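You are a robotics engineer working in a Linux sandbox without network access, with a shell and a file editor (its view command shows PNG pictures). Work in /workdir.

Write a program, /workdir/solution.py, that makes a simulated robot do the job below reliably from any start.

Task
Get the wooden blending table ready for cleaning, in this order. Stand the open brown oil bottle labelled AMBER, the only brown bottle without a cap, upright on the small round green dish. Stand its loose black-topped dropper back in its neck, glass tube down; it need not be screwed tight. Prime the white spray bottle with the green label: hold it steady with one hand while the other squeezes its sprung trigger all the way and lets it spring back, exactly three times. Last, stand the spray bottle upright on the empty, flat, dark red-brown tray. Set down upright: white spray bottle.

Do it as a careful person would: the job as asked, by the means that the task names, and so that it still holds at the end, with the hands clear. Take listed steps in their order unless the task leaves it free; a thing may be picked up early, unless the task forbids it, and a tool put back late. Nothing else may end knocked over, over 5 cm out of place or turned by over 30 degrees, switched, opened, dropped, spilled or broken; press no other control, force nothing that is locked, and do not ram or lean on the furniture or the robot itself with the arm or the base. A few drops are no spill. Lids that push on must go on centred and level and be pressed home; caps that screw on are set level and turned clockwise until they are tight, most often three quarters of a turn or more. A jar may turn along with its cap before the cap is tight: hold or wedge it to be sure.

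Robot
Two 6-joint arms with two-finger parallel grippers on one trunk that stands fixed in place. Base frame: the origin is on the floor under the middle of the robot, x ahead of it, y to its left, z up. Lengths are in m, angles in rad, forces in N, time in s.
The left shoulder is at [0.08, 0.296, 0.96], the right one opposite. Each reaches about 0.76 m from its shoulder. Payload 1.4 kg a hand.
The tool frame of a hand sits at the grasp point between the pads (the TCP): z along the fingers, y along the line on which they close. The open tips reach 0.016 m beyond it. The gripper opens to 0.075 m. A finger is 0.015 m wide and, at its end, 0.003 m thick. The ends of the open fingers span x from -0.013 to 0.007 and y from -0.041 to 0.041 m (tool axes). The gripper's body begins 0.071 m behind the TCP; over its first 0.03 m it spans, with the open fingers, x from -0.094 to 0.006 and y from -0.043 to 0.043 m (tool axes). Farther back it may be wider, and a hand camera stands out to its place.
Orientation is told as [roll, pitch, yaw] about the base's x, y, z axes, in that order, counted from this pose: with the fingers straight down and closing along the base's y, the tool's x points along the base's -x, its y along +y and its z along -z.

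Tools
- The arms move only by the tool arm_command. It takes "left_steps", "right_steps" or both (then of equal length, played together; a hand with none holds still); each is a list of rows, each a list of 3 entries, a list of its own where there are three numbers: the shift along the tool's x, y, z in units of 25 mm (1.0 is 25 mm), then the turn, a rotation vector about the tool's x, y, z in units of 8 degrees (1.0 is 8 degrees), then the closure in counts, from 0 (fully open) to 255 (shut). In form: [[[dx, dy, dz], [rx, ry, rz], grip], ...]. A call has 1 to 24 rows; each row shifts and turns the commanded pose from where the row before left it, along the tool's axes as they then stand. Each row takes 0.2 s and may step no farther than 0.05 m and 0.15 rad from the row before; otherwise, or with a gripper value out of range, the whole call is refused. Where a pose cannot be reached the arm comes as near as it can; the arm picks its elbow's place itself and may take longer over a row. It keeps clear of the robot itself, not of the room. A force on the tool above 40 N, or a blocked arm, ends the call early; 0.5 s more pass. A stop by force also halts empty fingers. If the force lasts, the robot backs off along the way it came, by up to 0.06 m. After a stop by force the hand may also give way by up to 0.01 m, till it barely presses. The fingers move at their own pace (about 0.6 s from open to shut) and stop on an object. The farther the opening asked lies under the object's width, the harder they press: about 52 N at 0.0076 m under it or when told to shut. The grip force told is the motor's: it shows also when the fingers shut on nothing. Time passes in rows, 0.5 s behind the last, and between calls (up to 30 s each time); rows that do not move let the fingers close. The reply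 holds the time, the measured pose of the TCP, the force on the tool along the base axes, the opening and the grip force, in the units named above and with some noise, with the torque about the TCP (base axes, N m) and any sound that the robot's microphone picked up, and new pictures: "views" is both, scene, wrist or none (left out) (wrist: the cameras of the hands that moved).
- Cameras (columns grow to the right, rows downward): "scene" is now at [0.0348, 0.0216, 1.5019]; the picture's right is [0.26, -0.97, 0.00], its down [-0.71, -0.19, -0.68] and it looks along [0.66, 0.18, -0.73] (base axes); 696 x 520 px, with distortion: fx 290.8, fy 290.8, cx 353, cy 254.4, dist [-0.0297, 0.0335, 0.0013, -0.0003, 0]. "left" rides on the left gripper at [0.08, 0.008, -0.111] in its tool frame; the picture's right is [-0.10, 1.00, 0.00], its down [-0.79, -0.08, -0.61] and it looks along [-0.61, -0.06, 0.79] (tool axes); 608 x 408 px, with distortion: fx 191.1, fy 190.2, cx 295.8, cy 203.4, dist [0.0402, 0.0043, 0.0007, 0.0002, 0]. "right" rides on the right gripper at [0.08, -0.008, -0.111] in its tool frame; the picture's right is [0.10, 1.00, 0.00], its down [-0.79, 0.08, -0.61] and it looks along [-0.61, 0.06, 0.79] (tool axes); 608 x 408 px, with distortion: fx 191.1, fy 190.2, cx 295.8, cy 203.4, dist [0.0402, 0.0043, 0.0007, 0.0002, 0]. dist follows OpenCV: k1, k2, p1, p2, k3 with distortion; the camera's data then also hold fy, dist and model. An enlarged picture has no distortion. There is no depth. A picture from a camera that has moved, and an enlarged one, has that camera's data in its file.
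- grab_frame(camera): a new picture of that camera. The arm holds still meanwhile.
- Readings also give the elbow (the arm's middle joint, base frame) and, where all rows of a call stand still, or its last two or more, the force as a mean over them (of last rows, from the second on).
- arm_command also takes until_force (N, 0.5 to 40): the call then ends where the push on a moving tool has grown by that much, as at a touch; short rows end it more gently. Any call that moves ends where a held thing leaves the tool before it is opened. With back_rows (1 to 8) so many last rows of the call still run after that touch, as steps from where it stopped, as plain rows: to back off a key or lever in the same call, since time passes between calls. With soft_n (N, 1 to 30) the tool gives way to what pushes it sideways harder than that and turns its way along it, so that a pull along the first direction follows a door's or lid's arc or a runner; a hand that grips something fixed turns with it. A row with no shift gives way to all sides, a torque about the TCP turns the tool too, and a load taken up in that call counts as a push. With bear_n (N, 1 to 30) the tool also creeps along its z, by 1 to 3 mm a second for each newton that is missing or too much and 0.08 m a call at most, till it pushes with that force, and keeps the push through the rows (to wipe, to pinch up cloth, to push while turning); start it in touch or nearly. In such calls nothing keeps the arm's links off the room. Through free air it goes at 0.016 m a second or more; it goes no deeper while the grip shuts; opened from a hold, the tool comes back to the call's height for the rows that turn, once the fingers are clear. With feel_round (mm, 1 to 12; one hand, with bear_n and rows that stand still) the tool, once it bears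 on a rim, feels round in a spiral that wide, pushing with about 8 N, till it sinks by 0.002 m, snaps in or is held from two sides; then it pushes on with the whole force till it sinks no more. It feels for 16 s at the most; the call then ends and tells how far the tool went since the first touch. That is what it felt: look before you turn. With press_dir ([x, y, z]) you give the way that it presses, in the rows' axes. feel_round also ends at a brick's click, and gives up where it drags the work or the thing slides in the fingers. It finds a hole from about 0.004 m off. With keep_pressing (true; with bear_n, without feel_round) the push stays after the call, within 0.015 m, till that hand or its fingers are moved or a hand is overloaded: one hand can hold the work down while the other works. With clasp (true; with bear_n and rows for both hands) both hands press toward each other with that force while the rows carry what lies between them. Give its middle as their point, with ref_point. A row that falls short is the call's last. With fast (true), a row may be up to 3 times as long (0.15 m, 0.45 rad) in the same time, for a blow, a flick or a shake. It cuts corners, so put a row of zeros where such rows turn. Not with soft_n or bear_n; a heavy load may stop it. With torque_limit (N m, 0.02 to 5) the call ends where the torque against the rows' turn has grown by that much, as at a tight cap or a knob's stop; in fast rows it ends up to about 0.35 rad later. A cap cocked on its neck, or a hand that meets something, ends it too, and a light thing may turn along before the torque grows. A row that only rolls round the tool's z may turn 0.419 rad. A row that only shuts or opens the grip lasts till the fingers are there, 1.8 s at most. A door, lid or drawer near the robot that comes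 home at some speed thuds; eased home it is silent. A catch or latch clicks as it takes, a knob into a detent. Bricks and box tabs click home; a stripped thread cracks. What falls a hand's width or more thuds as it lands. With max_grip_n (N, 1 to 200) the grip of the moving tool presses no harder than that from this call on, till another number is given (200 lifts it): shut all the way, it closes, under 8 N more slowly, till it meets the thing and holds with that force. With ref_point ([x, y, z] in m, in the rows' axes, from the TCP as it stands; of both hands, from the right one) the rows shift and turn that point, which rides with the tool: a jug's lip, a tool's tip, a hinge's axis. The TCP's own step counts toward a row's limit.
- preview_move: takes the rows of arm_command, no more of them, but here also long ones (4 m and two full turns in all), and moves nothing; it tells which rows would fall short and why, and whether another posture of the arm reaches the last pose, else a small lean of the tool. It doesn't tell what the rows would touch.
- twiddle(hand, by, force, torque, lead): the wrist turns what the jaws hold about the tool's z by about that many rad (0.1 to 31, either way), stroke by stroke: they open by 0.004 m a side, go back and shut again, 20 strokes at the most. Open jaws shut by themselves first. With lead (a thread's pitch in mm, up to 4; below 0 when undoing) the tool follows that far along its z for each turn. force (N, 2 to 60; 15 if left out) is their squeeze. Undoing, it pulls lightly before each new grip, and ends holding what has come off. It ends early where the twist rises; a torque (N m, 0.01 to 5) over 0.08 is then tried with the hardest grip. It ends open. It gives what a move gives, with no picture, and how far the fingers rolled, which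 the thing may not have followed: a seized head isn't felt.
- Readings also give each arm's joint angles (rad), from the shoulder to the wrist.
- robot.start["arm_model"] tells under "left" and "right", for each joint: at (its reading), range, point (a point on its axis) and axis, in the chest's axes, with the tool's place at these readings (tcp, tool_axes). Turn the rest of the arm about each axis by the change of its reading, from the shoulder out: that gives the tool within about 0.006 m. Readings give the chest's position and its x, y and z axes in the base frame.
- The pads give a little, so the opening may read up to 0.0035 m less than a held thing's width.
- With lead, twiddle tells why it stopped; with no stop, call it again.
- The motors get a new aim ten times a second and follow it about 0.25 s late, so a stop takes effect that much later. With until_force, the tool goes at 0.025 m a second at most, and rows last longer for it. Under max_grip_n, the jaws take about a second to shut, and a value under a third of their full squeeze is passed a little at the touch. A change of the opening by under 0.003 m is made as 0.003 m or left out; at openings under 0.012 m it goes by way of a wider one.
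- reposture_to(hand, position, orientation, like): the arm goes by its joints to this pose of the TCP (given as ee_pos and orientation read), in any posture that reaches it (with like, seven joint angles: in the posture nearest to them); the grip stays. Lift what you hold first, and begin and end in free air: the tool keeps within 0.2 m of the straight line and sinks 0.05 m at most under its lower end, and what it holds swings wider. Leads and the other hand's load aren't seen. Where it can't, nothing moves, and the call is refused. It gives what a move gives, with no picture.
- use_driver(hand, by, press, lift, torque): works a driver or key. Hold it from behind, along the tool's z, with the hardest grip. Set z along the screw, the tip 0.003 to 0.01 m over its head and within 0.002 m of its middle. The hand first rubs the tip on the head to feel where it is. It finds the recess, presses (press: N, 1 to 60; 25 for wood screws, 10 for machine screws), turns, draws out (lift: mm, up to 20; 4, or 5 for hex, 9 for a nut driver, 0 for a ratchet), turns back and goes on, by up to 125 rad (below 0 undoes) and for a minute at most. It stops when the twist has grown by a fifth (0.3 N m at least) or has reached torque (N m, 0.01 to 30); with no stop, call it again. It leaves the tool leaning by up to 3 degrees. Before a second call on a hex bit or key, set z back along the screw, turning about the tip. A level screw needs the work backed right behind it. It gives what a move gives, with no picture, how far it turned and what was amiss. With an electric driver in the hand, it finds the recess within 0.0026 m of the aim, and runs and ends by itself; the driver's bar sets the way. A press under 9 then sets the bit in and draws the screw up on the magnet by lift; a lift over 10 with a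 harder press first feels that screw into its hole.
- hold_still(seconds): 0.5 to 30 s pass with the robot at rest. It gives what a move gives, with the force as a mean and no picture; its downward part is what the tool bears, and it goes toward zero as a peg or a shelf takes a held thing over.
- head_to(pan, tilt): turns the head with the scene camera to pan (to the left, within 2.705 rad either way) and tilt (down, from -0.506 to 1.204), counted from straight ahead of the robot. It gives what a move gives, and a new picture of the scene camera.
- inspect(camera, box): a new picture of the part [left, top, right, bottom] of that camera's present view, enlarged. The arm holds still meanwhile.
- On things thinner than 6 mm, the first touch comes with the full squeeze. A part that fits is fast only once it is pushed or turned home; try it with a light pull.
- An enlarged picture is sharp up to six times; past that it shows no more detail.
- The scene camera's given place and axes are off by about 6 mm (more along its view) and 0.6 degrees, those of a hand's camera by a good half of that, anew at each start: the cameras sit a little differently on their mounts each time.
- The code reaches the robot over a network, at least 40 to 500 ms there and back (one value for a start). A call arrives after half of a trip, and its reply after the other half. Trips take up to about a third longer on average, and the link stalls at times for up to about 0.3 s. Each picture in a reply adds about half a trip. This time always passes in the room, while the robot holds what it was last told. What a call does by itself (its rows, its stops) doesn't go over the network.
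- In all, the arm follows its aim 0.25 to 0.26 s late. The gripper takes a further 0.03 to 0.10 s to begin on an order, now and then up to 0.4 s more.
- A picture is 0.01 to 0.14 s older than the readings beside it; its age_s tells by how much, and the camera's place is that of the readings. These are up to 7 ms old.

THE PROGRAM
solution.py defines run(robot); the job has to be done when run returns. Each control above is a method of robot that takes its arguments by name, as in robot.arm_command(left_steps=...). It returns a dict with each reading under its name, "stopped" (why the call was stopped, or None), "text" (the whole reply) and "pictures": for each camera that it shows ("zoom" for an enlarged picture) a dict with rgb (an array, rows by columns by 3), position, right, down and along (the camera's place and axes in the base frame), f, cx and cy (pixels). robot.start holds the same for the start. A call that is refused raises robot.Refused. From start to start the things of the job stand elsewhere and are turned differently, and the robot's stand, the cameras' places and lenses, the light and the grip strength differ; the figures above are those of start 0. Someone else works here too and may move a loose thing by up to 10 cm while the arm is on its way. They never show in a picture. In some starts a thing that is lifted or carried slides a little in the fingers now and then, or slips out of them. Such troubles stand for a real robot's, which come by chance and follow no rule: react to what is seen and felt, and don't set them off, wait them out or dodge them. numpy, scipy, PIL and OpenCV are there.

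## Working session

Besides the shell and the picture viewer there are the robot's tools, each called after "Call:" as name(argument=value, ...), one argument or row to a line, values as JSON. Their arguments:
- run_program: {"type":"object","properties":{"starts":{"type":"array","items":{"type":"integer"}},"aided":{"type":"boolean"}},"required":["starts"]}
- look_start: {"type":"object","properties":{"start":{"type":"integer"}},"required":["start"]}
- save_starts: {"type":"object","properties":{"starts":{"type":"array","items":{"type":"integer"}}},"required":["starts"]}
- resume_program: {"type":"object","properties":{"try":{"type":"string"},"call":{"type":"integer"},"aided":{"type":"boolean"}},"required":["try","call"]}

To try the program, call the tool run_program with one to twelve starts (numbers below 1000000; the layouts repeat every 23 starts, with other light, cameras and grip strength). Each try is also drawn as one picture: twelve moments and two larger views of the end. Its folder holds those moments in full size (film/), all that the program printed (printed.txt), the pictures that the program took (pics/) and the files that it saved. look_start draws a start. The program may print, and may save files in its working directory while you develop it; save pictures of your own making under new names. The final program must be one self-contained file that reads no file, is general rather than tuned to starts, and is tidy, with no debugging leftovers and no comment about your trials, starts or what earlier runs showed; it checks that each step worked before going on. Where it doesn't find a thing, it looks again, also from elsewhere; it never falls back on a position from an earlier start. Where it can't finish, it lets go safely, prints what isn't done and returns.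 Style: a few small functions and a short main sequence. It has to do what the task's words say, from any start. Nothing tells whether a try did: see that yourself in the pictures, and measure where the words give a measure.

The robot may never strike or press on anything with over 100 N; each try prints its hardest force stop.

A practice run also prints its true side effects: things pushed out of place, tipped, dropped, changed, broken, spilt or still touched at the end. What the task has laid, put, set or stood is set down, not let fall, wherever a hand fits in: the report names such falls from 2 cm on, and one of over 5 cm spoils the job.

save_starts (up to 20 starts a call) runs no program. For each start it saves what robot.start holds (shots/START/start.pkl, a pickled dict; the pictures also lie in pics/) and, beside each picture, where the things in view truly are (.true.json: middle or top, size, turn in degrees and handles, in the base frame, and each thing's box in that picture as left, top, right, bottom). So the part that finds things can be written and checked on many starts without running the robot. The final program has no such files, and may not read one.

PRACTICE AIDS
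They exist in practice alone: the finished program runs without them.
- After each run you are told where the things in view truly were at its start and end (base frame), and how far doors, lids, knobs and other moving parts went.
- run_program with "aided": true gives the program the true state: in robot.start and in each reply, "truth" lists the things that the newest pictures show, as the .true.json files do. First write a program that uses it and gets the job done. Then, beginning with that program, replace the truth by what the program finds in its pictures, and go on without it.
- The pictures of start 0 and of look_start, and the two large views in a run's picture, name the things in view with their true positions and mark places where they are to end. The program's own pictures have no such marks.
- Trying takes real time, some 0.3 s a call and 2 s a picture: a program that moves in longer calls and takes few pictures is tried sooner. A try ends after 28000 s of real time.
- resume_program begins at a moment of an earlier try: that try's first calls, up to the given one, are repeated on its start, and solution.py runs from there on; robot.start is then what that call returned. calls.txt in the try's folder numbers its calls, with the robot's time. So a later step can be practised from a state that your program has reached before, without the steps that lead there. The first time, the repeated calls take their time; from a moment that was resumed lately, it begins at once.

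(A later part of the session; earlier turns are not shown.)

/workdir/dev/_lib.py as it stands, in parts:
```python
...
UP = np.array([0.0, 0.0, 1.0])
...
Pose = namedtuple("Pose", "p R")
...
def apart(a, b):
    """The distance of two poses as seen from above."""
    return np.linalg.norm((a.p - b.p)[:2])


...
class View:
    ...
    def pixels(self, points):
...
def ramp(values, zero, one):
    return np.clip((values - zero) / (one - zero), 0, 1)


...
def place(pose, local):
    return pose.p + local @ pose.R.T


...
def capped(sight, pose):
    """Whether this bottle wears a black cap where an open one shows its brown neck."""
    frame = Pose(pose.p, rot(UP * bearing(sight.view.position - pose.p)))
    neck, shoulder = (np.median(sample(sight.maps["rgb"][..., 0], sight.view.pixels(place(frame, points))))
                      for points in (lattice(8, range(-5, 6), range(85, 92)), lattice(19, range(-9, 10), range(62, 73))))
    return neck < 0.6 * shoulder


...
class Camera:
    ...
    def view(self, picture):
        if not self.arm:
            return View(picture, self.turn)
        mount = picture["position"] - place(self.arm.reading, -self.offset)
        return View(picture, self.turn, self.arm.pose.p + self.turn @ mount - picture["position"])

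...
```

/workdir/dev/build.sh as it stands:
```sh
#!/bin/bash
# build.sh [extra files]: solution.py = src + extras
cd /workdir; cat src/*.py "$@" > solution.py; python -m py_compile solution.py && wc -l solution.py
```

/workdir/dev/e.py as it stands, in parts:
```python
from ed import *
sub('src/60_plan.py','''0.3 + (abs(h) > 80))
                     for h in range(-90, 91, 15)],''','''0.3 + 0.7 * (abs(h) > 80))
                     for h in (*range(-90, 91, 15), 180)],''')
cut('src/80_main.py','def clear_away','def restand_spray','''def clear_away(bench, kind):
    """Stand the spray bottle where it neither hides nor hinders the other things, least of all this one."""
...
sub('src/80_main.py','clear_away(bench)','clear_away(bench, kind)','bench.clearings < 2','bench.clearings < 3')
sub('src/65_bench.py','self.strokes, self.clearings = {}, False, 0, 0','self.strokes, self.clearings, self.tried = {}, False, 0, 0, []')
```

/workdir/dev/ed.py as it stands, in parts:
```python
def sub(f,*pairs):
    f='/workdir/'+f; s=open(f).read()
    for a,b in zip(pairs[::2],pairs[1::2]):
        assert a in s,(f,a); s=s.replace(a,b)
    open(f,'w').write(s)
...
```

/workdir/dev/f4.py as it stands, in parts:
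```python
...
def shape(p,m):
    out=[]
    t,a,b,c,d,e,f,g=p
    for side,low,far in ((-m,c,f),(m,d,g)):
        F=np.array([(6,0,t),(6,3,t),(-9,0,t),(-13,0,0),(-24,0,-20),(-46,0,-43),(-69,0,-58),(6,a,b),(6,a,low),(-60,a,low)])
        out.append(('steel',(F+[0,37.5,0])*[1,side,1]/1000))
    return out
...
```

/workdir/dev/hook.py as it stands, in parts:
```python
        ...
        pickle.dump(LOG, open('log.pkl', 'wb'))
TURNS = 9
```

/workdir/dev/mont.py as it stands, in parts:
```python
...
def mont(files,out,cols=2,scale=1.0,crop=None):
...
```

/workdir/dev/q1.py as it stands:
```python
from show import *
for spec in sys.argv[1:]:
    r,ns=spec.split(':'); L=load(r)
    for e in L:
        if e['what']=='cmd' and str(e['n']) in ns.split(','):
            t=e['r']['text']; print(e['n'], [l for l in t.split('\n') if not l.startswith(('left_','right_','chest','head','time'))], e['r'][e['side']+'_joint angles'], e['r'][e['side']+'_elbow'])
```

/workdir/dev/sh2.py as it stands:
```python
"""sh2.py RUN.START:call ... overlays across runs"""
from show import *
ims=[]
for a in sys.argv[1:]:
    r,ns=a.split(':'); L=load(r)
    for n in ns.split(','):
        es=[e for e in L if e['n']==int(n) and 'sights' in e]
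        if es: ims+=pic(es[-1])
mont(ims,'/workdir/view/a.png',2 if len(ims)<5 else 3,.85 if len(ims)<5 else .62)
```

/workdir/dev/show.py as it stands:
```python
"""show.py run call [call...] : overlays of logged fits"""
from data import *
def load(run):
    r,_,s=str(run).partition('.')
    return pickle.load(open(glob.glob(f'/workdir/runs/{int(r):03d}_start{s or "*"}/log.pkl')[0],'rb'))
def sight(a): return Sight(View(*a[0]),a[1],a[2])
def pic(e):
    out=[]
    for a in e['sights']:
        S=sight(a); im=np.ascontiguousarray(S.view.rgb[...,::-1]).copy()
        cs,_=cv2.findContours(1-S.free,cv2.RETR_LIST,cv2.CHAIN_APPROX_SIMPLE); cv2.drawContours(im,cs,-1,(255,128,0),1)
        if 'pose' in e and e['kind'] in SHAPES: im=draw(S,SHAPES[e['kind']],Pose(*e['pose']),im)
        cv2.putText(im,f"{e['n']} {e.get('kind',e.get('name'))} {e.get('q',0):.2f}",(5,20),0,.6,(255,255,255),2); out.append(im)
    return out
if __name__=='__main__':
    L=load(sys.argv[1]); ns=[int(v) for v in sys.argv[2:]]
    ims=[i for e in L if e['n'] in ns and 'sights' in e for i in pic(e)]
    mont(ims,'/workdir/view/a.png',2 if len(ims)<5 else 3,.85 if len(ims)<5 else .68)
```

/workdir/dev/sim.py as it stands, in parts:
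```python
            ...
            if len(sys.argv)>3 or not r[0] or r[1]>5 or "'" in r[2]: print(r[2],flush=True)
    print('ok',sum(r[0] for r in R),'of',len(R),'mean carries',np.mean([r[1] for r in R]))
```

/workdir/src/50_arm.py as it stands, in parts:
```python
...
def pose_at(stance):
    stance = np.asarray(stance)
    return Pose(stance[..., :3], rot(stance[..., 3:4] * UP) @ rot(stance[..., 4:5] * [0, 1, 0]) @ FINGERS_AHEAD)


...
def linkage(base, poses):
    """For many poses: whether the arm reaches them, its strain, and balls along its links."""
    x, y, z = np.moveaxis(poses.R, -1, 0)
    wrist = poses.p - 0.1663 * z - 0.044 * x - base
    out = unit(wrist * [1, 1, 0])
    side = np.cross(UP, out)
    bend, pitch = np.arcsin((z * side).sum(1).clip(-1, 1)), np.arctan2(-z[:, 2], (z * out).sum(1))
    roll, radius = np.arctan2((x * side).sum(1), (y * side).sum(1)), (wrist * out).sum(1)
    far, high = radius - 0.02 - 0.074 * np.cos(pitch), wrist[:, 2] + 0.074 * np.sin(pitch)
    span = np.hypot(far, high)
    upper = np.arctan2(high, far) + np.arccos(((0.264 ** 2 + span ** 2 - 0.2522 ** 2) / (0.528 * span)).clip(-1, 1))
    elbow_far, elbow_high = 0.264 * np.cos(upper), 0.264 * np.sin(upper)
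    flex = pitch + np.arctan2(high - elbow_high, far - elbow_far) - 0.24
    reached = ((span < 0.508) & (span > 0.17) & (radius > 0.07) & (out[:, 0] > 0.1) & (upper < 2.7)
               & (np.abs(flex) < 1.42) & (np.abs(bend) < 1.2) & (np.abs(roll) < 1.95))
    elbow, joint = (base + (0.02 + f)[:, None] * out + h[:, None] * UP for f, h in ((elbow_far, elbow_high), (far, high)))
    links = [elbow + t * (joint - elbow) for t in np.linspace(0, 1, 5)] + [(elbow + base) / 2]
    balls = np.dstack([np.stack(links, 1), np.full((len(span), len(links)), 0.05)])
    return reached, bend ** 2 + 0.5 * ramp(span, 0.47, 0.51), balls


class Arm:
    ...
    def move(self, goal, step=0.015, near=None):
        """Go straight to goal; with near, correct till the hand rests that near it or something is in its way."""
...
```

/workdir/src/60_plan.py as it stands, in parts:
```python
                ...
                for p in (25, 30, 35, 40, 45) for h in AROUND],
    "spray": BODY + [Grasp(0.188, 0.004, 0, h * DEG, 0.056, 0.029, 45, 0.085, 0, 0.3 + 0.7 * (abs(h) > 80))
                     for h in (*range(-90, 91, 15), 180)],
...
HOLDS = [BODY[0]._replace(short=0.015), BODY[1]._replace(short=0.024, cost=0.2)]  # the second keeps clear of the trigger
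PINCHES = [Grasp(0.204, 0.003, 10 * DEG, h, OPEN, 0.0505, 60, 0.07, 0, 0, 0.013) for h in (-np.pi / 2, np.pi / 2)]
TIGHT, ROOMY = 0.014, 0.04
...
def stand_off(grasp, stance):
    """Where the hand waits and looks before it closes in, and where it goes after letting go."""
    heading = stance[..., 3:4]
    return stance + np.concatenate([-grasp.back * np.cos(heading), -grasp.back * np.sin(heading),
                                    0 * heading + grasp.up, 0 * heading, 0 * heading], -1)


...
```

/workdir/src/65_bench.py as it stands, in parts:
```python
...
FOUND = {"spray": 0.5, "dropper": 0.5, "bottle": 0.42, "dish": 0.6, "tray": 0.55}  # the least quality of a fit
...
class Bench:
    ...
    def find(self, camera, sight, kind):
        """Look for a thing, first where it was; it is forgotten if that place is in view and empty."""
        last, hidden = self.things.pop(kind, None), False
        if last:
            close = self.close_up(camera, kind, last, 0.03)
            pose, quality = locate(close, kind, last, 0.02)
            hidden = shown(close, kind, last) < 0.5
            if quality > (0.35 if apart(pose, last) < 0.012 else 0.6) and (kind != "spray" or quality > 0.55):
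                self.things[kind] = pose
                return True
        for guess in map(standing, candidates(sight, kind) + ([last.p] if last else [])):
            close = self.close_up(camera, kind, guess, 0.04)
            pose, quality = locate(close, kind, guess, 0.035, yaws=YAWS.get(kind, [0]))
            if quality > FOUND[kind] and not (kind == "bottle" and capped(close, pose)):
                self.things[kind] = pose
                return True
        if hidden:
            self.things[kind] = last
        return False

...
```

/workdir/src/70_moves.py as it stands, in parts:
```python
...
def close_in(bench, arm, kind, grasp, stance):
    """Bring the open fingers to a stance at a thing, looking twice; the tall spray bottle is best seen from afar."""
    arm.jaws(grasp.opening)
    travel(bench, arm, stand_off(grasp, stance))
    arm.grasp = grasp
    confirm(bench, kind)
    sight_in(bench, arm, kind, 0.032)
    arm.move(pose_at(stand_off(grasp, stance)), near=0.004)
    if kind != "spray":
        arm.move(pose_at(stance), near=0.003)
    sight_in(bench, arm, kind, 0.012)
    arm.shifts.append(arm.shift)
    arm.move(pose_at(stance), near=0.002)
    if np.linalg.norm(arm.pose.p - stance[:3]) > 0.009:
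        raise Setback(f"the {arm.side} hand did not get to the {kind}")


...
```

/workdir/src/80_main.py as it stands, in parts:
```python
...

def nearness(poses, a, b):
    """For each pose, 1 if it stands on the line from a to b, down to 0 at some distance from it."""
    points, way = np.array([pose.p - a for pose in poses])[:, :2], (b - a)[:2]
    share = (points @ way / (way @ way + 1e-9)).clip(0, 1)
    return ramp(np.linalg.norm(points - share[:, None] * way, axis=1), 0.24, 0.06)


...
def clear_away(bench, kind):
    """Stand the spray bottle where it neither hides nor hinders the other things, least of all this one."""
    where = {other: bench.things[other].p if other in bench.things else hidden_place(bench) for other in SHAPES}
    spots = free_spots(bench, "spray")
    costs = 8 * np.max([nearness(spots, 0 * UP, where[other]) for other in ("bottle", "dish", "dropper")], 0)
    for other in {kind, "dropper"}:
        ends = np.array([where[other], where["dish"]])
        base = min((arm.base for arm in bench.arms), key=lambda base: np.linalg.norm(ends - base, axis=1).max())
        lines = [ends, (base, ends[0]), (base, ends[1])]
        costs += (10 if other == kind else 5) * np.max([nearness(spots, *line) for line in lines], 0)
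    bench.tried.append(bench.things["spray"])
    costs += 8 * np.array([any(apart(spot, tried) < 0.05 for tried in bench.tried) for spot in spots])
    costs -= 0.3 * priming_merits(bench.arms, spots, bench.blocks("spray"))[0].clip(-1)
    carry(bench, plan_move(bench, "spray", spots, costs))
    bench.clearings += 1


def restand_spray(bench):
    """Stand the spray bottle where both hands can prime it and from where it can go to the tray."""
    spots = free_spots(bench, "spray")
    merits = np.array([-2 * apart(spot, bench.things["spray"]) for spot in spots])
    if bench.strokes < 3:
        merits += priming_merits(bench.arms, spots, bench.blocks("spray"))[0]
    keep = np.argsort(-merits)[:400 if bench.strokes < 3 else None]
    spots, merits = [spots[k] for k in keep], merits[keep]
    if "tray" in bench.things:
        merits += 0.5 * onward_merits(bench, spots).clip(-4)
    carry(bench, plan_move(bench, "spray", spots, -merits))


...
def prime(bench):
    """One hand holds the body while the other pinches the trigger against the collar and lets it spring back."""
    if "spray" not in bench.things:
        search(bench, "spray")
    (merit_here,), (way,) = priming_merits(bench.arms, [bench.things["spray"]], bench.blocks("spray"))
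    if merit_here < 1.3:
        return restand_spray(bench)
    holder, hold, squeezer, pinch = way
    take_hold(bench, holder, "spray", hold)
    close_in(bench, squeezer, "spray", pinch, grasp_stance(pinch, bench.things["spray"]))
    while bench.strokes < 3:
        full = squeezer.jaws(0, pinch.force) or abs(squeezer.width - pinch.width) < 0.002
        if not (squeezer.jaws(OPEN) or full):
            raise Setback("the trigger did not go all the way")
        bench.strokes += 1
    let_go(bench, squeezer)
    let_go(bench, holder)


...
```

```bash
cd /workdir
python - <<'E'
import sys; sys.path.insert(0,'dev')
from ed import *
sub('src/65_bench.py',
 'if quality > (0.35 if apart(pose, last) < 0.012 else 0.6) and (kind != "spray" or quality > 0.55):',
 'if quality > (0.55 if kind == "spray" else 0.35 if apart(pose, last) < 0.015 else FOUND[kind]):',
 'if quality > FOUND[kind] and not (kind == "bottle" and capped(close, pose)):',
 'under_dropper = "dropper" in self.things and apart(self.things["dropper"], pose) < 0.015\n            if quality > FOUND[kind] and (kind != "bottle" or under_dropper or not capped(close, pose)):')
sub('src/50_arm.py','0.5 * ramp(span, 0.47, 0.51)','2 * ramp(span, 0.475, 0.51)')
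sub('src/60_plan.py','60, 0.07, 0, 0, 0.013)','60, 0.07, 0, 0, 0.0145)','0.085, 0, 0.3 + 0.7 * (abs(h) > 80))','0.085, 0, 1.5 + 0.7 * (abs(h) > 80))')
sub('src/70_moves.py',
'''    arm.shifts.append(arm.shift)
    arm.move(pose_at(stance), near=0.002)
''','''    arm.shifts.append(arm.shift)
    if kind == "spray":  # line up once more just before the tips pass the trigger
        arm.move(pose_at(0.62 * stance + 0.38 * stand_off(grasp, stance)), near=0.002)
    arm.move(pose_at(stance), near=0.002)
''')
sub('src/80_main.py',
'''    bench.tried.append(bench.things["spray"])
    costs += 8 * np.array([any(apart(spot, tried) < 0.05 for tried in bench.tried) for spot in spots])
''','''    bench.tried.append(bench.things["spray"])
    costs += 8 * np.array([times_tried(bench, spot) for spot in spots])
''',
'''    merits = np.array([-2 * apart(spot, bench.things["spray"]) for spot in spots])
''','''    merits = np.array([-2 * apart(spot, bench.things["spray"]) - times_tried(bench, spot) for spot in spots])
''',
'''    if merit_here < 1.3:
        return restand_spray(bench)
''','''    if merit_here < 1.3 or times_tried(bench, bench.things["spray"]) > 1:
        return restand_spray(bench)
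    bench.tried.append(bench.things["spray"])
''',
'''def nearness(poses''','''def times_tried(bench, pose):
    """How often the spray bottle has stood like this when it was in the way or was to be primed."""
    return sum(apart(pose, tried) < 0.05 for tried in bench.tried)


def nearness(poses''')
E
sed -i "s/'mean carries',np.mean(\[r\[1\] for r in R\]))/'mean carries',np.mean([r[1] for r in R]),'neck',np.mean([r[2].count(':ln')+r[2].count(':rn') for r in R]))/" dev/sim.py
cd dev && time python sim.py 'range(23)' '[0]' v
```

```text
0/0 8s bottle>dish:l dropper>bottle:l spray>[0.46 0.09]:l prime spray>tray:l  
1/0 5s bottle>dish:l dropper>bottle:l spray>[0.47 0.12]:l prime spray>tray:rn  
2/0 7s bottle>dish:l dropper>bottle:l prime spray>[ 0.46 -0.06]:ln spray>tray:rn  
3/0 4s spray>[ 0.46 -0.18]:ln bottle>dish:l dropper>bottle:l prime spray>tray:ln  
4/0 10s bottle>dish:l dropper>bottle:l spray>[ 0.46 -0.18]:l prime spray>tray:l  
5/0 4s spray>[ 0.48 -0.09]:l bottle>dish:l dropper>bottle:l prime spray>tray:rn  
6/0 2s bottle>dish:l dropper>bottle:l prime spray>tray:r  
7/0 2s spray>[ 0.45 -0.09]:r bottle>dish:l dropper>bottle:l prime spray>tray:r  
8/0 7s spray>[ 0.6  -0.24]:rn bottle>dish:r dropper>bottle:l spray>[ 0.52 -0.15]:rn prime spray>tray:rn  
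9/0 5s spray>[ 0.42 -0.21]:r bottle>dish:l dropper>bottle:l prime spray>tray:r  
10/0 3s bottle>dish:l dropper>bottle:l prime spray>tray:r  
11/0 4s bottle>dish:l dropper>bottle:l spray>[ 0.45 -0.03]:ln prime spray>tray:r  
12/0 6s bottle>dish:l dropper>bottle:l prime spray>tray:rn  
13/0 5s spray>[ 0.36 -0.12]:r bottle>dish:l dropper>bottle:l prime spray>tray:ln  
14/0 5s bottle>dish:l dropper>bottle:l spray>[0.45 0.03]:rn prime spray>tray:l  
15/0 4s bottle>dish:l dropper>bottle:l spray>[ 0.47 -0.03]:r prime spray>tray:r  
16/0 6s bottle>dish:l dropper>bottle:l prime spray>tray:r  
17/0 7s spray>[0.47 0.24]:rn bottle>dish:r dropper>bottle:l prime spray>tray:rn  
18/0 7s bottle>dish:l dropper>bottle:l spray>[0.4  0.12]:r prime spray>tray:r  
19/0 3s bottle>dish:l dropper>bottle:l prime spray>tray:rn  
20/0 9s spray>[ 0.53 -0.18]:ln bottle>dish:l dropper>bottle:l spray>[ 0.53 -0.15]:ln prime spray>tray:ln  
21/0 8s spray>[ 0.41 -0.18]:ln bottle>dish:l dropper>bottle:l prime spray>tray:rn  
22/0 9s spray>[ 0.62 -0.24]:rn bottle>dish:l dropper>bottle:l spray>[ 0.47 -0.15]:r prime spray>tray:r  
ok 23 of 23 mean carries 3.9130434782608696 neck 0.9565217391304348
real	1m10.171s
user	2m8.802s
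sys	0m2.042s
```

```bash
cd /workdir && sed -i 's/^TURNS = 9/TURNS = 12/' dev/hook.py && dev/build.sh dev/hook.py
```

```text
1504 solution.py
```

Call:
run_program(
  starts=[4,8,13,16,17,22],
  aided=true,
)

```text
start 4: the program ran to its end; ended at 448 s after 324 calls; force stops 0; side effects: none; picture: runs/024_start4/film.png
truly, at the start (base frame, m): dropper bottle middle [0.683, 0.208, 0.977], turned -175.0 degrees; card dish middle [0.451, 0.244, 0.935], turned 49.0 degrees; dropper cap middle [0.57, 0.45, 0.985], turned -90.0 degrees; trigger bottle of glass cleaner middle [0.583, 0.142, 1.065], turned 7.0 degrees; spray bottle trigger middle [0.546, 0.137, 1.155], turned to -0.0 degrees (shut 0.0, open 20.0); card tray middle [0.521, -0.023, 0.936], turned -65.0 degrees; dropper bottle middle [0.712, 0.407, 0.977], turned -43.0 degrees
truly, at the end (base frame, m): dropper bottle middle [0.455, 0.242, 0.981], turned -169.0 degrees; card dish middle [0.451, 0.244, 0.935], turned 49.0 degrees; dropper cap middle [0.455, 0.242, 1.01], turned -88.0 degrees; trigger bottle of glass cleaner middle [0.521, -0.021, 1.071], turned -60.0 degrees; spray bottle trigger middle [0.503, 0.011, 1.161], turned to -0.0 degrees (shut 0.0, open 20.0); card tray middle [0.521, -0.023, 0.936], turned -65.0 degrees
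truly, parts that move: spray bottle trigger turns from 0 (shut) to 20 (open) degrees: -0 at the start, -0 to 20 on the way, -0 at the end
Done.

start 8: the program ran to its end; ended at 341 s after 358 calls; force stops 0; side effects: none; picture: runs/024_start8/film.png
truly, at the start (base frame, m): dropper bottle middle [0.694, -0.048, 0.977], turned -124.0 degrees; card dish middle [0.503, 0.049, 0.935], turned 104.0 degrees; dropper cap middle [0.57, 0.2, 0.985], turned -90.0 degrees; trigger bottle of glass cleaner middle [0.482, -0.095, 1.065], turned 168.0 degrees; card tray middle [0.497, -0.347, 0.936], turned 113.0 degrees; dropper bottle middle [0.677, 0.401, 0.977], turned -126.0 degrees; dropper cap middle [0.677, 0.401, 1.004], turned -126.0 degrees; dropper bottle middle [0.681, 0.455, 0.977], turned 167.0 degrees; dropper bottle middle [0.718, 0.259, 0.977], turned 72.0 degrees; dropper bottle middle [0.718, 0.206, 0.977], turned -133.0 degrees; dropper cap middle [0.681, 0.455, 1.004], turned 167.0 degrees; dropper cap middle [0.718, 0.259, 1.004], turned 72.0 degrees; dropper bottle middle [0.712, 0.157, 0.977], turned -43.0 degrees; dropper cap middle [0.718, 0.206, 1.004], turned -133.0 degrees
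truly, at the end (base frame, m): dropper bottle middle [0.506, 0.054, 0.981], turned -108.0 degrees; card dish middle [0.503, 0.049, 0.935], turned 104.0 degrees; dropper cap middle [0.506, 0.054, 1.01], turned -149.0 degrees; trigger bottle of glass cleaner middle [0.494, -0.347, 1.071], turned 113.0 degrees; spray bottle trigger middle [0.508, -0.381, 1.161], turned to -0.0 degrees (shut 0.0, open 20.0); card tray middle [0.497, -0.347, 0.936], turned 113.0 degrees
truly, parts that move: spray bottle trigger turns from 0 (shut) to 20 (open) degrees: -0 at the start, -0 to 20 on the way, -0 at the end
Done.

start 13: the program ran to its end; ended at 525 s after 643 calls; force stops 0; side effects: none; picture: runs/024_start13/film.png
truly, at the start (base frame, m): dropper bottle middle [0.641, 0.285, 0.977], turned -26.0 degrees; card dish middle [0.481, 0.383, 0.935], turned -32.0 degrees; trigger bottle of glass cleaner middle [0.33, 0.244, 1.065], turned 44.0 degrees; spray bottle trigger middle [0.304, 0.219, 1.155], turned to -0.0 degrees (shut 0.0, open 20.0); card tray middle [0.505, 0.034, 0.936], turned 112.0 degrees; dropper cap middle [0.612, 0.457, 1.004], turned -43.0 degrees; dropper bottle middle [0.612, 0.457, 0.977], turned -43.0 degrees; dropper cap middle [0.618, 0.506, 1.004], turned -133.0 degrees; dropper bottle middle [0.618, 0.506, 0.977], turned -133.0 degrees; dropper cap middle [0.618, 0.559, 1.004], turned 72.0 degrees; dropper bottle middle [0.618, 0.559, 0.977], turned 72.0 degrees; dropper bottle middle [0.716, 0.4, 0.994], turned 146.0 degrees; dropper bottle middle [0.716, 0.349, 0.994], turned -145.0 degrees; dropper cap middle [0.577, 0.701, 1.004], turned -126.0 degrees; dropper bottle middle [0.713, 0.457, 0.994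], turned 170.0 degrees; dropper bottle middle [0.577, 0.701, 0.977], turned -126.0 degrees
truly, at the end (base frame, m): dropper bottle middle [0.49, 0.385, 0.981], turned -36.0 degrees; card dish middle [0.481, 0.383, 0.935], turned -32.0 degrees; dropper cap middle [0.5, 0.574, 0.945], turned -31.0 degrees; trigger bottle of glass cleaner middle [0.439, -0.116, 1.065], turned 30.0 degrees; spray bottle trigger middle [0.407, -0.134, 1.155], turned to -0.0 degrees (shut 0.0, open 20.0); card tray middle [0.505, 0.034, 0.936], turned 112.0 degrees; dropper cap middle [0.612, 0.457, 1.004], turned -43.0 degrees; dropper cap middle [0.618, 0.506, 1.004], turned -133.0 degrees; dropper bottle middle [0.612, 0.457, 0.977], turned -43.0 degrees; dropper cap middle [0.618, 0.559, 1.004], turned 72.0 degrees; dropper bottle middle [0.618, 0.506, 0.977], turned -133.0 degrees
truly, parts that move: spray bottle trigger turns from 0 (shut) to 20 (open) degrees: -0 at the start, -0 to -0 on the way, -0 at the end; balance power switch turns from -10 (shut) to 10 (open) degrees: -10 at the start, -10 to -10 on the way, -10 at the end
there is no way to reach and carry the thing
the tube missed the neck
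the tube missed the neck
the tube missed the neck
the tube missed the neck
the dropper is not to be seen
the dropper is not to be seen
the dropper is not to be seen
there is no way to reach and carry the thing
there is no way to reach and carry the thing
there is no way to reach and carry the thing
Not done: stand the bottle on the dish; stand the dropper in the neck; prime the spray bottle; stand the spray bottle on the tray

start 16: the program ran to its end; ended at 269 s after 289 calls; force stops 0; side effects: none; picture: runs/024_start16/film.png
truly, at the start (base frame, m): dropper bottle middle [0.623, 0.106, 0.977], turned 15.0 degrees; card dish middle [0.464, 0.067, 0.935], turned -125.0 degrees; dropper cap middle [0.57, 0.2, 0.985], turned -90.0 degrees; trigger bottle of glass cleaner middle [0.544, -0.059, 1.065], turned -167.0 degrees; spray bottle trigger middle [0.58, -0.051, 1.155], turned to -0.0 degrees (shut 0.0, open 20.0); card tray middle [0.467, -0.224, 0.936], turned -5.0 degrees; dropper bottle middle [0.677, 0.401, 0.977], turned -126.0 degrees; dropper cap middle [0.677, 0.401, 1.004], turned -126.0 degrees; dropper bottle middle [0.681, 0.455, 0.977], turned 167.0 degrees; dropper bottle middle [0.718, 0.259, 0.977], turned 72.0 degrees; dropper cap middle [0.681, 0.455, 1.004], turned 167.0 degrees; dropper bottle middle [0.718, 0.206, 0.977], turned -133.0 degrees; dropper cap middle [0.718, 0.259, 1.004], turned 72.0 degrees; dropper bottle middle [0.712, 0.157, 0.977], turned -43.0 degrees; dropper cap middle [0.718, 0.206, 1.004], turned -133.0 degrees
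truly, at the end (base frame, m): dropper bottle middle [0.464, 0.071, 0.981], turned -25.0 degrees; card dish middle [0.464, 0.067, 0.935], turned -126.0 degrees; dropper cap middle [0.464, 0.071, 1.01], turned -162.0 degrees; trigger bottle of glass cleaner middle [0.467, -0.226, 1.071], turned 175.0 degrees; spray bottle trigger middle [0.503, -0.229, 1.161], turned to -0.0 degrees (shut 0.0, open 20.0); card tray middle [0.467, -0.224, 0.936], turned -5.0 degrees
truly, parts that move: spray bottle trigger turns from 0 (shut) to 20 (open) degrees: -0 at the start, -0 to 20 on the way, -0 at the end
Done.

start 17: the program ran to its end; ended at 473 s after 599 calls; force stops 0; side effects: none; picture: runs/024_start17/film.png
truly, at the start (base frame, m): dropper bottle middle [0.651, -0.124, 0.977], turned -169.0 degrees; card dish middle [0.434, -0.123, 0.935], turned -30.0 degrees; dropper cap middle [0.57, 0.1, 0.985], turned -90.0 degrees; trigger bottle of glass cleaner middle [0.559, -0.191, 1.065], turned 77.0 degrees; spray bottle trigger middle [0.551, -0.227, 1.155], turned to -0.0 degrees (shut 0.0, open 20.0); card tray middle [0.542, -0.374, 0.936], turned 129.0 degrees; dropper bottle middle [0.677, 0.301, 0.977], turned -126.0 degrees; dropper bottle middle [0.681, 0.355, 0.977], turned 167.0 degrees; dropper cap middle [0.677, 0.301, 1.004], turned -126.0 degrees; dropper cap middle [0.681, 0.355, 1.004], turned 167.0 degrees; dropper bottle middle [0.725, 0.395, 0.977], turned -73.0 degrees; dropper bottle middle [0.718, 0.159, 0.977], turned 72.0 degrees; dropper cap middle [0.725, 0.395, 1.004], turned -73.0 degrees
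truly, at the end (base frame, m): dropper bottle middle [0.436, -0.126, 0.981], turned -165.0 degrees; card dish middle [0.434, -0.123, 0.935], turned -30.0 degrees; dropper cap middle [0.641, 0.09, 0.945], turned -92.0 degrees; trigger bottle of glass cleaner middle [0.602, -0.152, 1.065], turned 135.0 degrees; spray bottle trigger middle [0.627, -0.178, 1.155], turned to -0.0 degrees (shut 0.0, open 20.0); card tray middle [0.542, -0.374, 0.936], turned 129.0 degrees
truly, parts that move: spray bottle trigger turns from 0 (shut) to 20 (open) degrees: -0 at the start, -0 to -0 on the way, -0 at the end
the tube missed the neck
the tube missed the neck
the tube missed the neck
the tube missed the neck
there is no way to reach and carry the thing
there is no way to reach and carry the thing
there is no way to reach and carry the thing
there is no way to reach and carry the thing
there is no way to reach and carry the thing
there is no way to reach and carry the thing
there is no way to reach and carry the thing
Not done: stand the dropper in the neck; prime the spray bottle; stand the spray bottle on the tray

start 22: the program ran to its end; ended at 583 s after 400 calls; force stops 0; side effects: none; picture: runs/024_start22/film.png
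truly, at the start (base frame, m): dropper bottle middle [0.697, 0.024, 0.977], turned 124.0 degrees; card dish middle [0.428, 0.092, 0.935], turned 83.0 degrees; dropper cap middle [0.57, 0.2, 0.985], turned -90.0 degrees; trigger bottle of glass cleaner middle [0.557, -0.021, 1.065], turned -171.0 degrees; card tray middle [0.477, -0.292, 0.936], turned -174.0 degrees; dropper bottle middle [0.677, 0.401, 0.977], turned -126.0 degrees; dropper bottle middle [0.718, 0.259, 0.977], turned 72.0 degrees; dropper bottle middle [0.718, 0.206, 0.977], turned -133.0 degrees; dropper bottle middle [0.712, 0.157, 0.977], turned -43.0 degrees; dropper cap middle [0.677, 0.401, 1.004], turned -126.0 degrees; dropper cap middle [0.718, 0.259, 1.004], turned 72.0 degrees; dropper bottle middle [0.681, 0.455, 0.977], turned 167.0 degrees; dropper cap middle [0.718, 0.206, 1.004], turned -133.0 degrees; dropper cap middle [0.712, 0.157, 1.004], turned -43.0 degrees
truly, at the end (base frame, m): dropper bottle middle [0.418, 0.099, 0.981], turned 122.0 degrees; card dish middle [0.428, 0.092, 0.935], turned 83.0 degrees; dropper cap middle [0.418, 0.099, 1.01], turned 175.0 degrees; trigger bottle of glass cleaner middle [0.473, -0.291, 1.071], turned 170.0 degrees; spray bottle trigger middle [0.51, -0.297, 1.161], turned to -0.0 degrees (shut 0.0, open 20.0); card tray middle [0.477, -0.292, 0.936], turned -174.0 degrees; dropper cap middle [0.677, 0.401, 1.004], turned -126.0 degrees
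truly, parts that move: spray bottle trigger turns from 0 (shut) to 20 (open) degrees: -0 at the start, -0 to 20 on the way, -0 at the end
the left hand did not get to the spray
Done.
```

```bash
cd /workdir && sed -n '/PLAN dropper/,/lowered/p' runs/024_start17/log.txt | grep -v 'locate bottle\|HAND' | cut -c1-130 | head -70
```

```text
#134 t129 PLAN dropper -> bottle left z0.076 p25 h10->-60 [0.574 0.099] [ 0.44  -0.122]
#140 t138   locate dropper q0.68 -guess [-2.4  2.   1.5] -true [1.9 1.2 1.6] lean 0.0/0
#146 t144   locate dropper q0.64 -guess [-10.4  -1.3   1.9] -true [-6.1 -2.   1.9] lean 0.0/0
#149 t150 shut left 0.0262 16.8 shift [12.9 -0.7 -3.5] turn [-1.4  2.6  3.2]
#155 t155   fit dropper q0.81 -guess [ 7.2 -0.6  3. ] -true [8.4 0.9 1.1] lean 4.0/2
#158 t157   fit dropper q0.91 -guess [ 1.2 -0.7  0.1] -true [ 9.2 -1.3  3.2] lean 4.2/3
#161 t160   fit dropper q0.93 -guess [ 0.6 -1.5 -0.2] -true [ 9.  -3.4  2.1] lean 5.7/3
#164 t162   fit dropper q0.93 -guess [ 0.7 -1.9 -0.4] -true [ 8.5 -5.8  2.7] lean 6.8/3
#167 t164   fit dropper q0.94 -guess [-0.2  1.1  0.6] -true [ 7.7 -5.3  1.1] lean 6.2/3
#170 t165   fit dropper q0.95 -guess [ 0.1  1.  -0.3] -true [ 6.4 -6.5  1.9] lean 7.6/3
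#175 t167   fit dropper q0.95 -guess [ 0.  -0.1 -0. ] -true [ 9.8 -7.  -0.1] lean 6.8/3
#177 t167   tube px [0. 0.] sure 1.0
#177 t167   tube px [ 9.2 14.4] sure 0.36
#177 t167   fit dropper q0.83 -guess [-1.6  3.2 -0.8] -true [ 7.9 -3.  -1. ] lean 7.6/3
#177 t167 REL est [  4.9  -1.  112.4] err [ 1.9 -4.  -0.6]
#182 t170   fit dropper q0.93 -guess [-0.3 -0.5 -0.3] -true [ 9.6 -5.4 -3.1] lean 2.3/7
#184 t170   tube px [1.8 1.7] sure 1.0
#184 t170   tube px [6.2 9.7] sure 0.42
#184 t170   fit dropper q0.77 -guess [-0.6  1.7 -0.3] -true [ 8.2 -2.1 -3.1] lean 0.7/7
#184 t170 REL est [ -1.8  -0.  107.3] err [ 2.2 -3.  -2.7]
#192 t176   fit dropper q0.92 -guess [ 2.2 -4.5  0.7] -true [10.5 -6.2 -2.1] lean 0.7/6
#194 t176   tube px [0.9 0.9] sure 1.0
#194 t176   tube px [28.4 21.6] sure 0.58
#194 t176   fit dropper q0.66 -guess [-3.   6.9 -0.9] -true [ 7.1  1.  -4.9] lean 4.6/6
#194 t176 REL est [ -2.9   1.1 103.5] err [ 1.1  0.1 -4.5]
#202 t181   fit dropper q0.96 -guess [  4.7 -10.1   2.7] -true [11.1 -7.1 -1.5] lean 2.9/1
#204 t181   tube px [0. 0.] sure 1.0
#204 t181   tube px [ 7.  13.8] sure 0.39
#204 t181   fit dropper q0.83 -guess [ 3.1 -6.8  2.1] -true [ 9.3 -3.5 -2.1] lean 3.2/1
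#204 t181 REL est [  1.3  -3.5 117.3] err [ 3.3 -4.5 -1.7]
#211 t188 SETBACK the tube missed the neck
#218 t194 SURVEY unseen [] gone ['dropper'] edge 0.39 clutter 24
#220 t194   fit dropper q0.92 -guess [ 2.3 -4.8  0.6] -true [ 9.1 -9.7 -0.7] lean 2.7/4
#225 t196   fit dropper q0.93 -guess [ 0.7 -0.9 -0. ] -true [ 8.2 -8.3 -0.9] lean 5.6/2
#227 t196   tube px [0.9 0.9] sure 1.0
#227 t196   tube px [17.2  9.8] sure 0.52
#227 t196   fit dropper q0.82 -guess [-1.2  3.8 -0.8] -true [ 6.2 -4.  -1.6] lean 5.2/2
#227 t196 REL est [ -3.2  -3.5 106.7] err [ 2.8 -5.5 -1.3]
#235 t201   fit dropper q0.91 -guess [ 1.2 -4.4  0.4] -true [ 8.5 -7.7 -2. ] lean 0.5/6
#237 t201   tube px [0.9 0.9] sure 1.0
#237 t201   tube px [17.  16.1] sure 0.7
#237 t201   fit dropper q0.69 -guess [-1.5  2.   0.1] -true [ 5.8 -1.9 -2.3] lean 0.2/6
#237 t201 REL est [  0.4   1.5 105.1] err [ 2.4 -3.5 -1.9]
#245 t206   fit dropper q0.91 -guess [ 2.7 -6.   0.1] -true [ 8.  -7.5 -2.7] lean 0.8/6
#247 t206   tube px [2.7 0.9] sure 1.0
#247 t206   tube px [17.  19.3] sure 0.0
#247 t206   fit dropper q0.91 -guess [ 3.3 -5.7  0.1] -true [ 8.2 -7.3 -2.7] lean 0.7/6
#247 t206 REL est [  2.7  -4.9 109.7] err [ 4.7 -8.9 -2.3]
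#255 t212   fit dropper q0.92 -guess [ 0.2 -0.8  0. ] -true [ 8.4 -7.6 -2.6] lean 0.6/7
#257 t212   tube px [2.7 0.9] sure 1.0
#257 t212   tube px [16.3 20.2] sure 0.37
#257 t212   fit dropper q0.77 -guess [-2.4  6.  -0.2] -true [ 5.7 -1.4 -2.9] lean 0.8/7
#257 t212 REL est [ -4.8   5.  107.5] err [ 2.2 -3.  -2.5]
#265 t219 SETBACK the tube missed the neck
#270 t223 SURVEY unseen [] gone ['dropper'] edge 0.39 clutter 24
#272 t223   fit dropper q0.84 -guess [-0.2 -1.8  0.3] -true [ 6.4 -4.4 -2.9] lean 0.8/5
#277 t225   fit dropper q0.95 -guess [ 2.7 -4.8  1.4] -true [ 9.4 -7.7 -0.6] lean 4.8/2
#279 t225   tube px [0.9 0.9] sure 1.0
#279 t225   tube px [12.4 11.3] sure 0.07
#279 t225   fit dropper q0.93 -guess [ 2.6 -3.8  1.3] -true [ 9.1 -6.8 -0.7] lean 4.6/2
#279 t225 REL est [  2.8  -6.9 107.6] err [ 4.8 -7.9 -0.4]
#285 t229   fit dropper q0.93 -guess [ 0.1 -1.6 -0.4] -true [ 9.7 -8.2 -2.2] lean 0.2/7
#287 t229   tube px [2.7 0.9] sure 1.0
#287 t229   tube px [19.3 18.5] sure 0.38
#287 t229   fit dropper q0.69 -guess [-2.5  5.4 -1. ] -true [ 7.  -2.1 -2.8] lean 0.7/7
#287 t229 REL est [ -1.3   5.8 107.6] err [ 2.7 -3.2 -2.4]
#292 t232   fit dropper q0.92 -guess [ 2.4 -6.   0.6] -true [ 8.9 -7.4 -1.9] lean 0.8/6
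#294 t232   tube px [2.7 0.9] sure 1.0
#294 t232   tube px [18.6 19.4] sure 0.16
#294 t232   fit dropper q0.81 -guess [ 0.7 -1.   0.2] -true [ 6.8 -2.5 -2.3] lean 0.8/6
```

```bash
cd /workdir && grep 'PLAN\|SETBACK' runs/024_start13/log.txt | cut -c1-130 | head; sed -n '/PLAN dropper/,/lowered/p' runs/024_start13/log.txt | grep -v 'locate bottle\|HAND' | cut -c1-130 | head -48
```

```text
#39 t46 SETBACK there is no way to reach and carry the thing
#45 t47 PLAN spray -> None right z0.065 p20 h55->30 [0.332 0.246] [ 0.38 -0.12]
#112 t116 PLAN bottle -> dish left z0.056 p35 h20->10 [0.65  0.288] [0.486 0.389]
#163 t161 PLAN dropper -> bottle left z0.076 p45 h10->-10 [0.476 0.508] [0.497 0.393]
#223 t206 SETBACK the tube missed the neck
#272 t234 SETBACK the tube missed the neck
#309 t256 SETBACK the tube missed the neck
#335 t271 SETBACK the tube missed the neck
#399 t321 SETBACK the dropper is not to be seen
#438 t348 SETBACK the dropper is not to be seen
#163 t161 PLAN dropper -> bottle left z0.076 p45 h10->-10 [0.476 0.508] [0.497 0.393]
#166 t166   locate dropper q0.80 -guess [-0.2 -0.4  0. ] -true [5.7 7.9 0.4] lean 0.0/0
#168 t166   locate dropper q0.73 -guess [ 5.6 -4.4  0.1] -true [11.6  3.9  0.5] lean 0.0/0
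#173 t171   locate dropper q0.71 -guess [-0.6 -0.7  0. ] -true [5.4 7.6 0.4] lean 0.0/0
#178 t178 shut left 0.0266 17.0 shift [ 5.3 11.5 -0.5] turn [ 1.2  0.  -4.3]
#183 t183   fit dropper q0.75 -guess [-2.5  0.4  1. ] -true [3.4 7.4 0.3] lean 0.3/1
#186 t185   fit dropper q0.77 -guess [0.5 0.4 0. ] -true [3.7 7.9 0. ] lean 1.6/1
#191 t187   fit dropper q0.77 -guess [ 0.4 -0.1 -0.2] -true [ 9.1  7.1 -3.4] lean 0.6/0
#193 t187   tube px [-4.8 -4.9] sure 1.0
#193 t187   tube px [12.4 12.8] sure 1.0
#193 t187   fit dropper q0.75 -guess [-6.  -0.1 -0. ] -true [ 5.3  7.4 -3.3] lean 3.2/0
#193 t187 REL est [  0.6   0.5 111.1] err [-2.4 -0.5 -2.9]
#201 t193   fit dropper q0.83 -guess [-2.2  1.9  0.9] -true [ 5.   8.3 -3.7] lean 1.7/3
#203 t193   tube px [15.8 25.3] sure 1.0
#203 t193   tube px [-1.7  1.7] sure 1.0
#203 t193   fit dropper q0.72 -guess [5.  7.6 1.4] -true [ 8.1 10.9 -3.4] lean 4.9/3
#203 t193 REL est [  3.5   2.  111. ] err [ 0.5  3.  -3. ]
#208 t196   fit dropper q0.77 -guess [-0.6 -4.2 -0.8] -true [ 7.6  9.2 -2.5] lean 1.9/4
#210 t196   tube px [-7.6 -7.8] sure 1.0
#210 t196   tube px [10.6  6. ] sure 1.0
#210 t196   fit dropper q0.78 -guess [-6.4 -5.3 -0.6] -true [ 4.7  8.7 -2.4] lean 4.6/4
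#210 t196 REL est [ -2.9  -2.2 107.9] err [-2.9  0.8 -2.1]
#215 t199   fit dropper q0.75 -guess [-3.7  0.1 -0.5] -true [ 3.3  8.4 -3.7] lean 1.3/4
#217 t199   tube px [12.  19.5] sure 1.0
#217 t199   tube px [-12.3 -11.1] sure 1.0
#217 t199   fit dropper q0.69 -guess [ 6.2  3.6 -0. ] -true [ 8.9  9.7 -3.4] lean 4.1/4
#217 t199 REL est [  3.2   3.8 106.9] err [ 1.2  1.8 -3.1]
#223 t206 SETBACK the tube missed the neck
#228 t210 SURVEY unseen [] gone ['dropper'] edge 0.285 clutter 17
#230 t210   fit dropper q0.73 -guess [-1.9 -2.5  0.5] -true [ 7.8 10.  -3. ] lean 1.7/5
#235 t212   fit dropper q0.80 -guess [-0.2 -1.4 -0. ] -true [12.3  9.1 -3.5] lean 1.6/1
#237 t212   tube px [-7.5 -7.7] sure 1.0
#237 t212   tube px [-4.1 -2.6] sure 1.0
#237 t212   fit dropper q0.78 -guess [-1.2 -3.8 -0. ] -true [11.8  8.  -3.5] lean 1.9/1
#237 t212 REL est [  1.    0.9 119.9] err [-1.  -1.1 -3.1]
#245 t218   fit dropper q0.80 -guess [-0.5  1.  -0.1] -true [11.6  8.5 -2.7] lean 0.8/2
#247 t218   tube px [-0.9 -2.9] sure 1.0
#247 t218   tube px [-1.6 -3.4] sure 1.0
#247 t218   fit dropper q0.81 -guess [-0.2  0.2 -0.1] -true [12.   8.1 -2.7] lean 0.6/2
#247 t218 REL est [ -1.8  -1.  107.6] err [-0.8 -1.  -2.4]
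#255 t223   fit dropper q0.79 -guess [-1.3  0.8 -0.1] -true [11.1  9.3 -2.8] lean 0.6/3
#257 t223   tube px [ 0.  -3.8] sure 1.0
#257 t223   tube px [-4.1  2.5] sure 1.0
#257 t223   fit dropper q0.75 -guess [-1.1  0.1 -0. ] -true [10.6  9.1 -2.8] lean 0.3/3
#257 t223 REL est [ -1.1  -1.  106.6] err [-2.1 -0.  -2.4]
#265 t228   fit dropper q0.79 -guess [0.4 0.4 0. ] -true [11.7  9.2 -3.6] lean 0.5/2
#267 t228   tube px [ 0.  -3.8] sure 1.0
#267 t228   tube px [4.9 3.4] sure 1.0
```

```bash
cd /workdir && sed -n '/PLAN dropper/,/lowered/p' runs/024_start17/log.txt | grep 'locate bottle\|HAND' | cut -c1-130 | head -14; grep 'PLAN dropper' runs/023_start17/log.txt runs/022_start13/log.txt; cd dev; python sh2.py 24.17:174,175,177,181,184,194
```

```text
#140 t138 HAND left shift [ 2.4 -2.  -1.5] turn [-1.4  1.9  3.4]
#172 t167   locate bottle q0.65 -guess [ 0. -0.  0.] -true [ 6.   0.9 -0.4] lean 0.0/0
#174 t167   locate bottle q0.78 -guess [-4.9 -0.5  2.5] -true [1.1 0.5 2.1] lean 0.0/0
#174 t167 HAND left shift [17.8 -0.2 -5.9] turn [-0.7  4.3 -0.1]
#181 t170   locate bottle q0.63 -guess [-1.1  1.8  0.2] -true [ 4.9  2.8 -0.2] lean 0.0/0
#191 t176   locate bottle q0.66 -guess [0.8 1.1 1.4] -true [6.8 2.1 1. ] lean 0.0/0
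#201 t181   locate bottle q0.66 -guess [ 0.3 -0.1 -1.8] -true [ 6.3  0.9 -2.2] lean 0.0/0
#218 t194   locate bottle q0.67 -guess [-2.5  0.6  0. ] -true [ 3.5  1.6 -0.4] lean 0.0/0
#222 t196   locate bottle q0.65 -guess [-0.  0.  0.] -true [ 3.4  1.6 -0.3] lean 0.0/0
#224 t196   locate bottle q0.75 -guess [ 2.5 -0.9  0.9] -true [6.  0.6 0.6] lean 0.0/0
#224 t196 HAND left shift [15.3 -2.2 -6.6] turn [-0.2  4.5  0.2]
#234 t201   locate bottle q0.64 -guess [-0.9 -0.9  0.3] -true [ 2.5  0.7 -0.1] lean 0.0/0
#244 t206   locate bottle q0.68 -guess [-0.   0.2 -0.3] -true [ 3.5  1.7 -0.6] lean 0.0/0
#254 t212   locate bottle q0.65 -guess [1.2 1.1 0.5] -true [4.7 2.7 0.1] lean 0.0/0
runs/023_start17/log.txt:#136 t133 PLAN dropper -> bottle left z0.076 p25 h10->-60 [0.57  0.097] [ 0.438 -0.123]
runs/022_start13/log.txt:#133 t147 PLAN dropper -> bottle left z0.076 p45 h10->-10 [0.477 0.509] [0.493 0.392]
```

View /workdir/view/a.png

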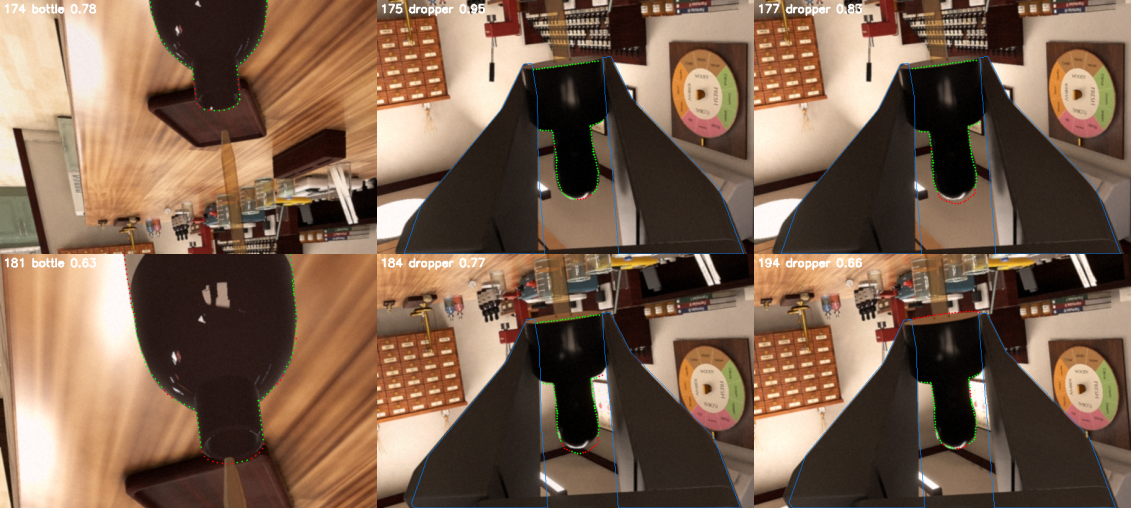

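```bash
cd /workdir/dev && cat > tb.py <<'E'
"""tb.py RUN.S:calls : tube lines"""
from show import *
ims=[]
for a in sys.argv[1:]:
    r,ns=a.split(':'); L=load(r)
    for n in ns.split(','):
        e=[e for e in L if e['n']==int(n) and e.get('lines')][-1]; P=Pose(*e['pose'])
        for args,l in e['lines']:
            S=sight(args); im=np.ascontiguousarray(S.view.rgb[...,::-1]).copy()
            for q in l[1][::5]: cv2.circle(im,tuple(int(v) for v in q),2,(0,255,0),-1)
            for q in S.view.pixels(place(P,np.outer([0,.055],UP))): cv2.circle(im,tuple(int(v) for v in q),3,(255,0,255),1)
            cv2.putText(im,f"{r} {n} {l[3].mean():.2f}",(5,20),0,.6,(255,255,255),2)
            w=im.shape[1]//2; ims.append(cv2.resize(im[:,w-170:w+170],(340,440)))
mont(ims,'/workdir/view/a.png',4,.85)
E
python tb.py 24.13:193,203,210,217 24.17:177,194
```

```text
(no output)
```

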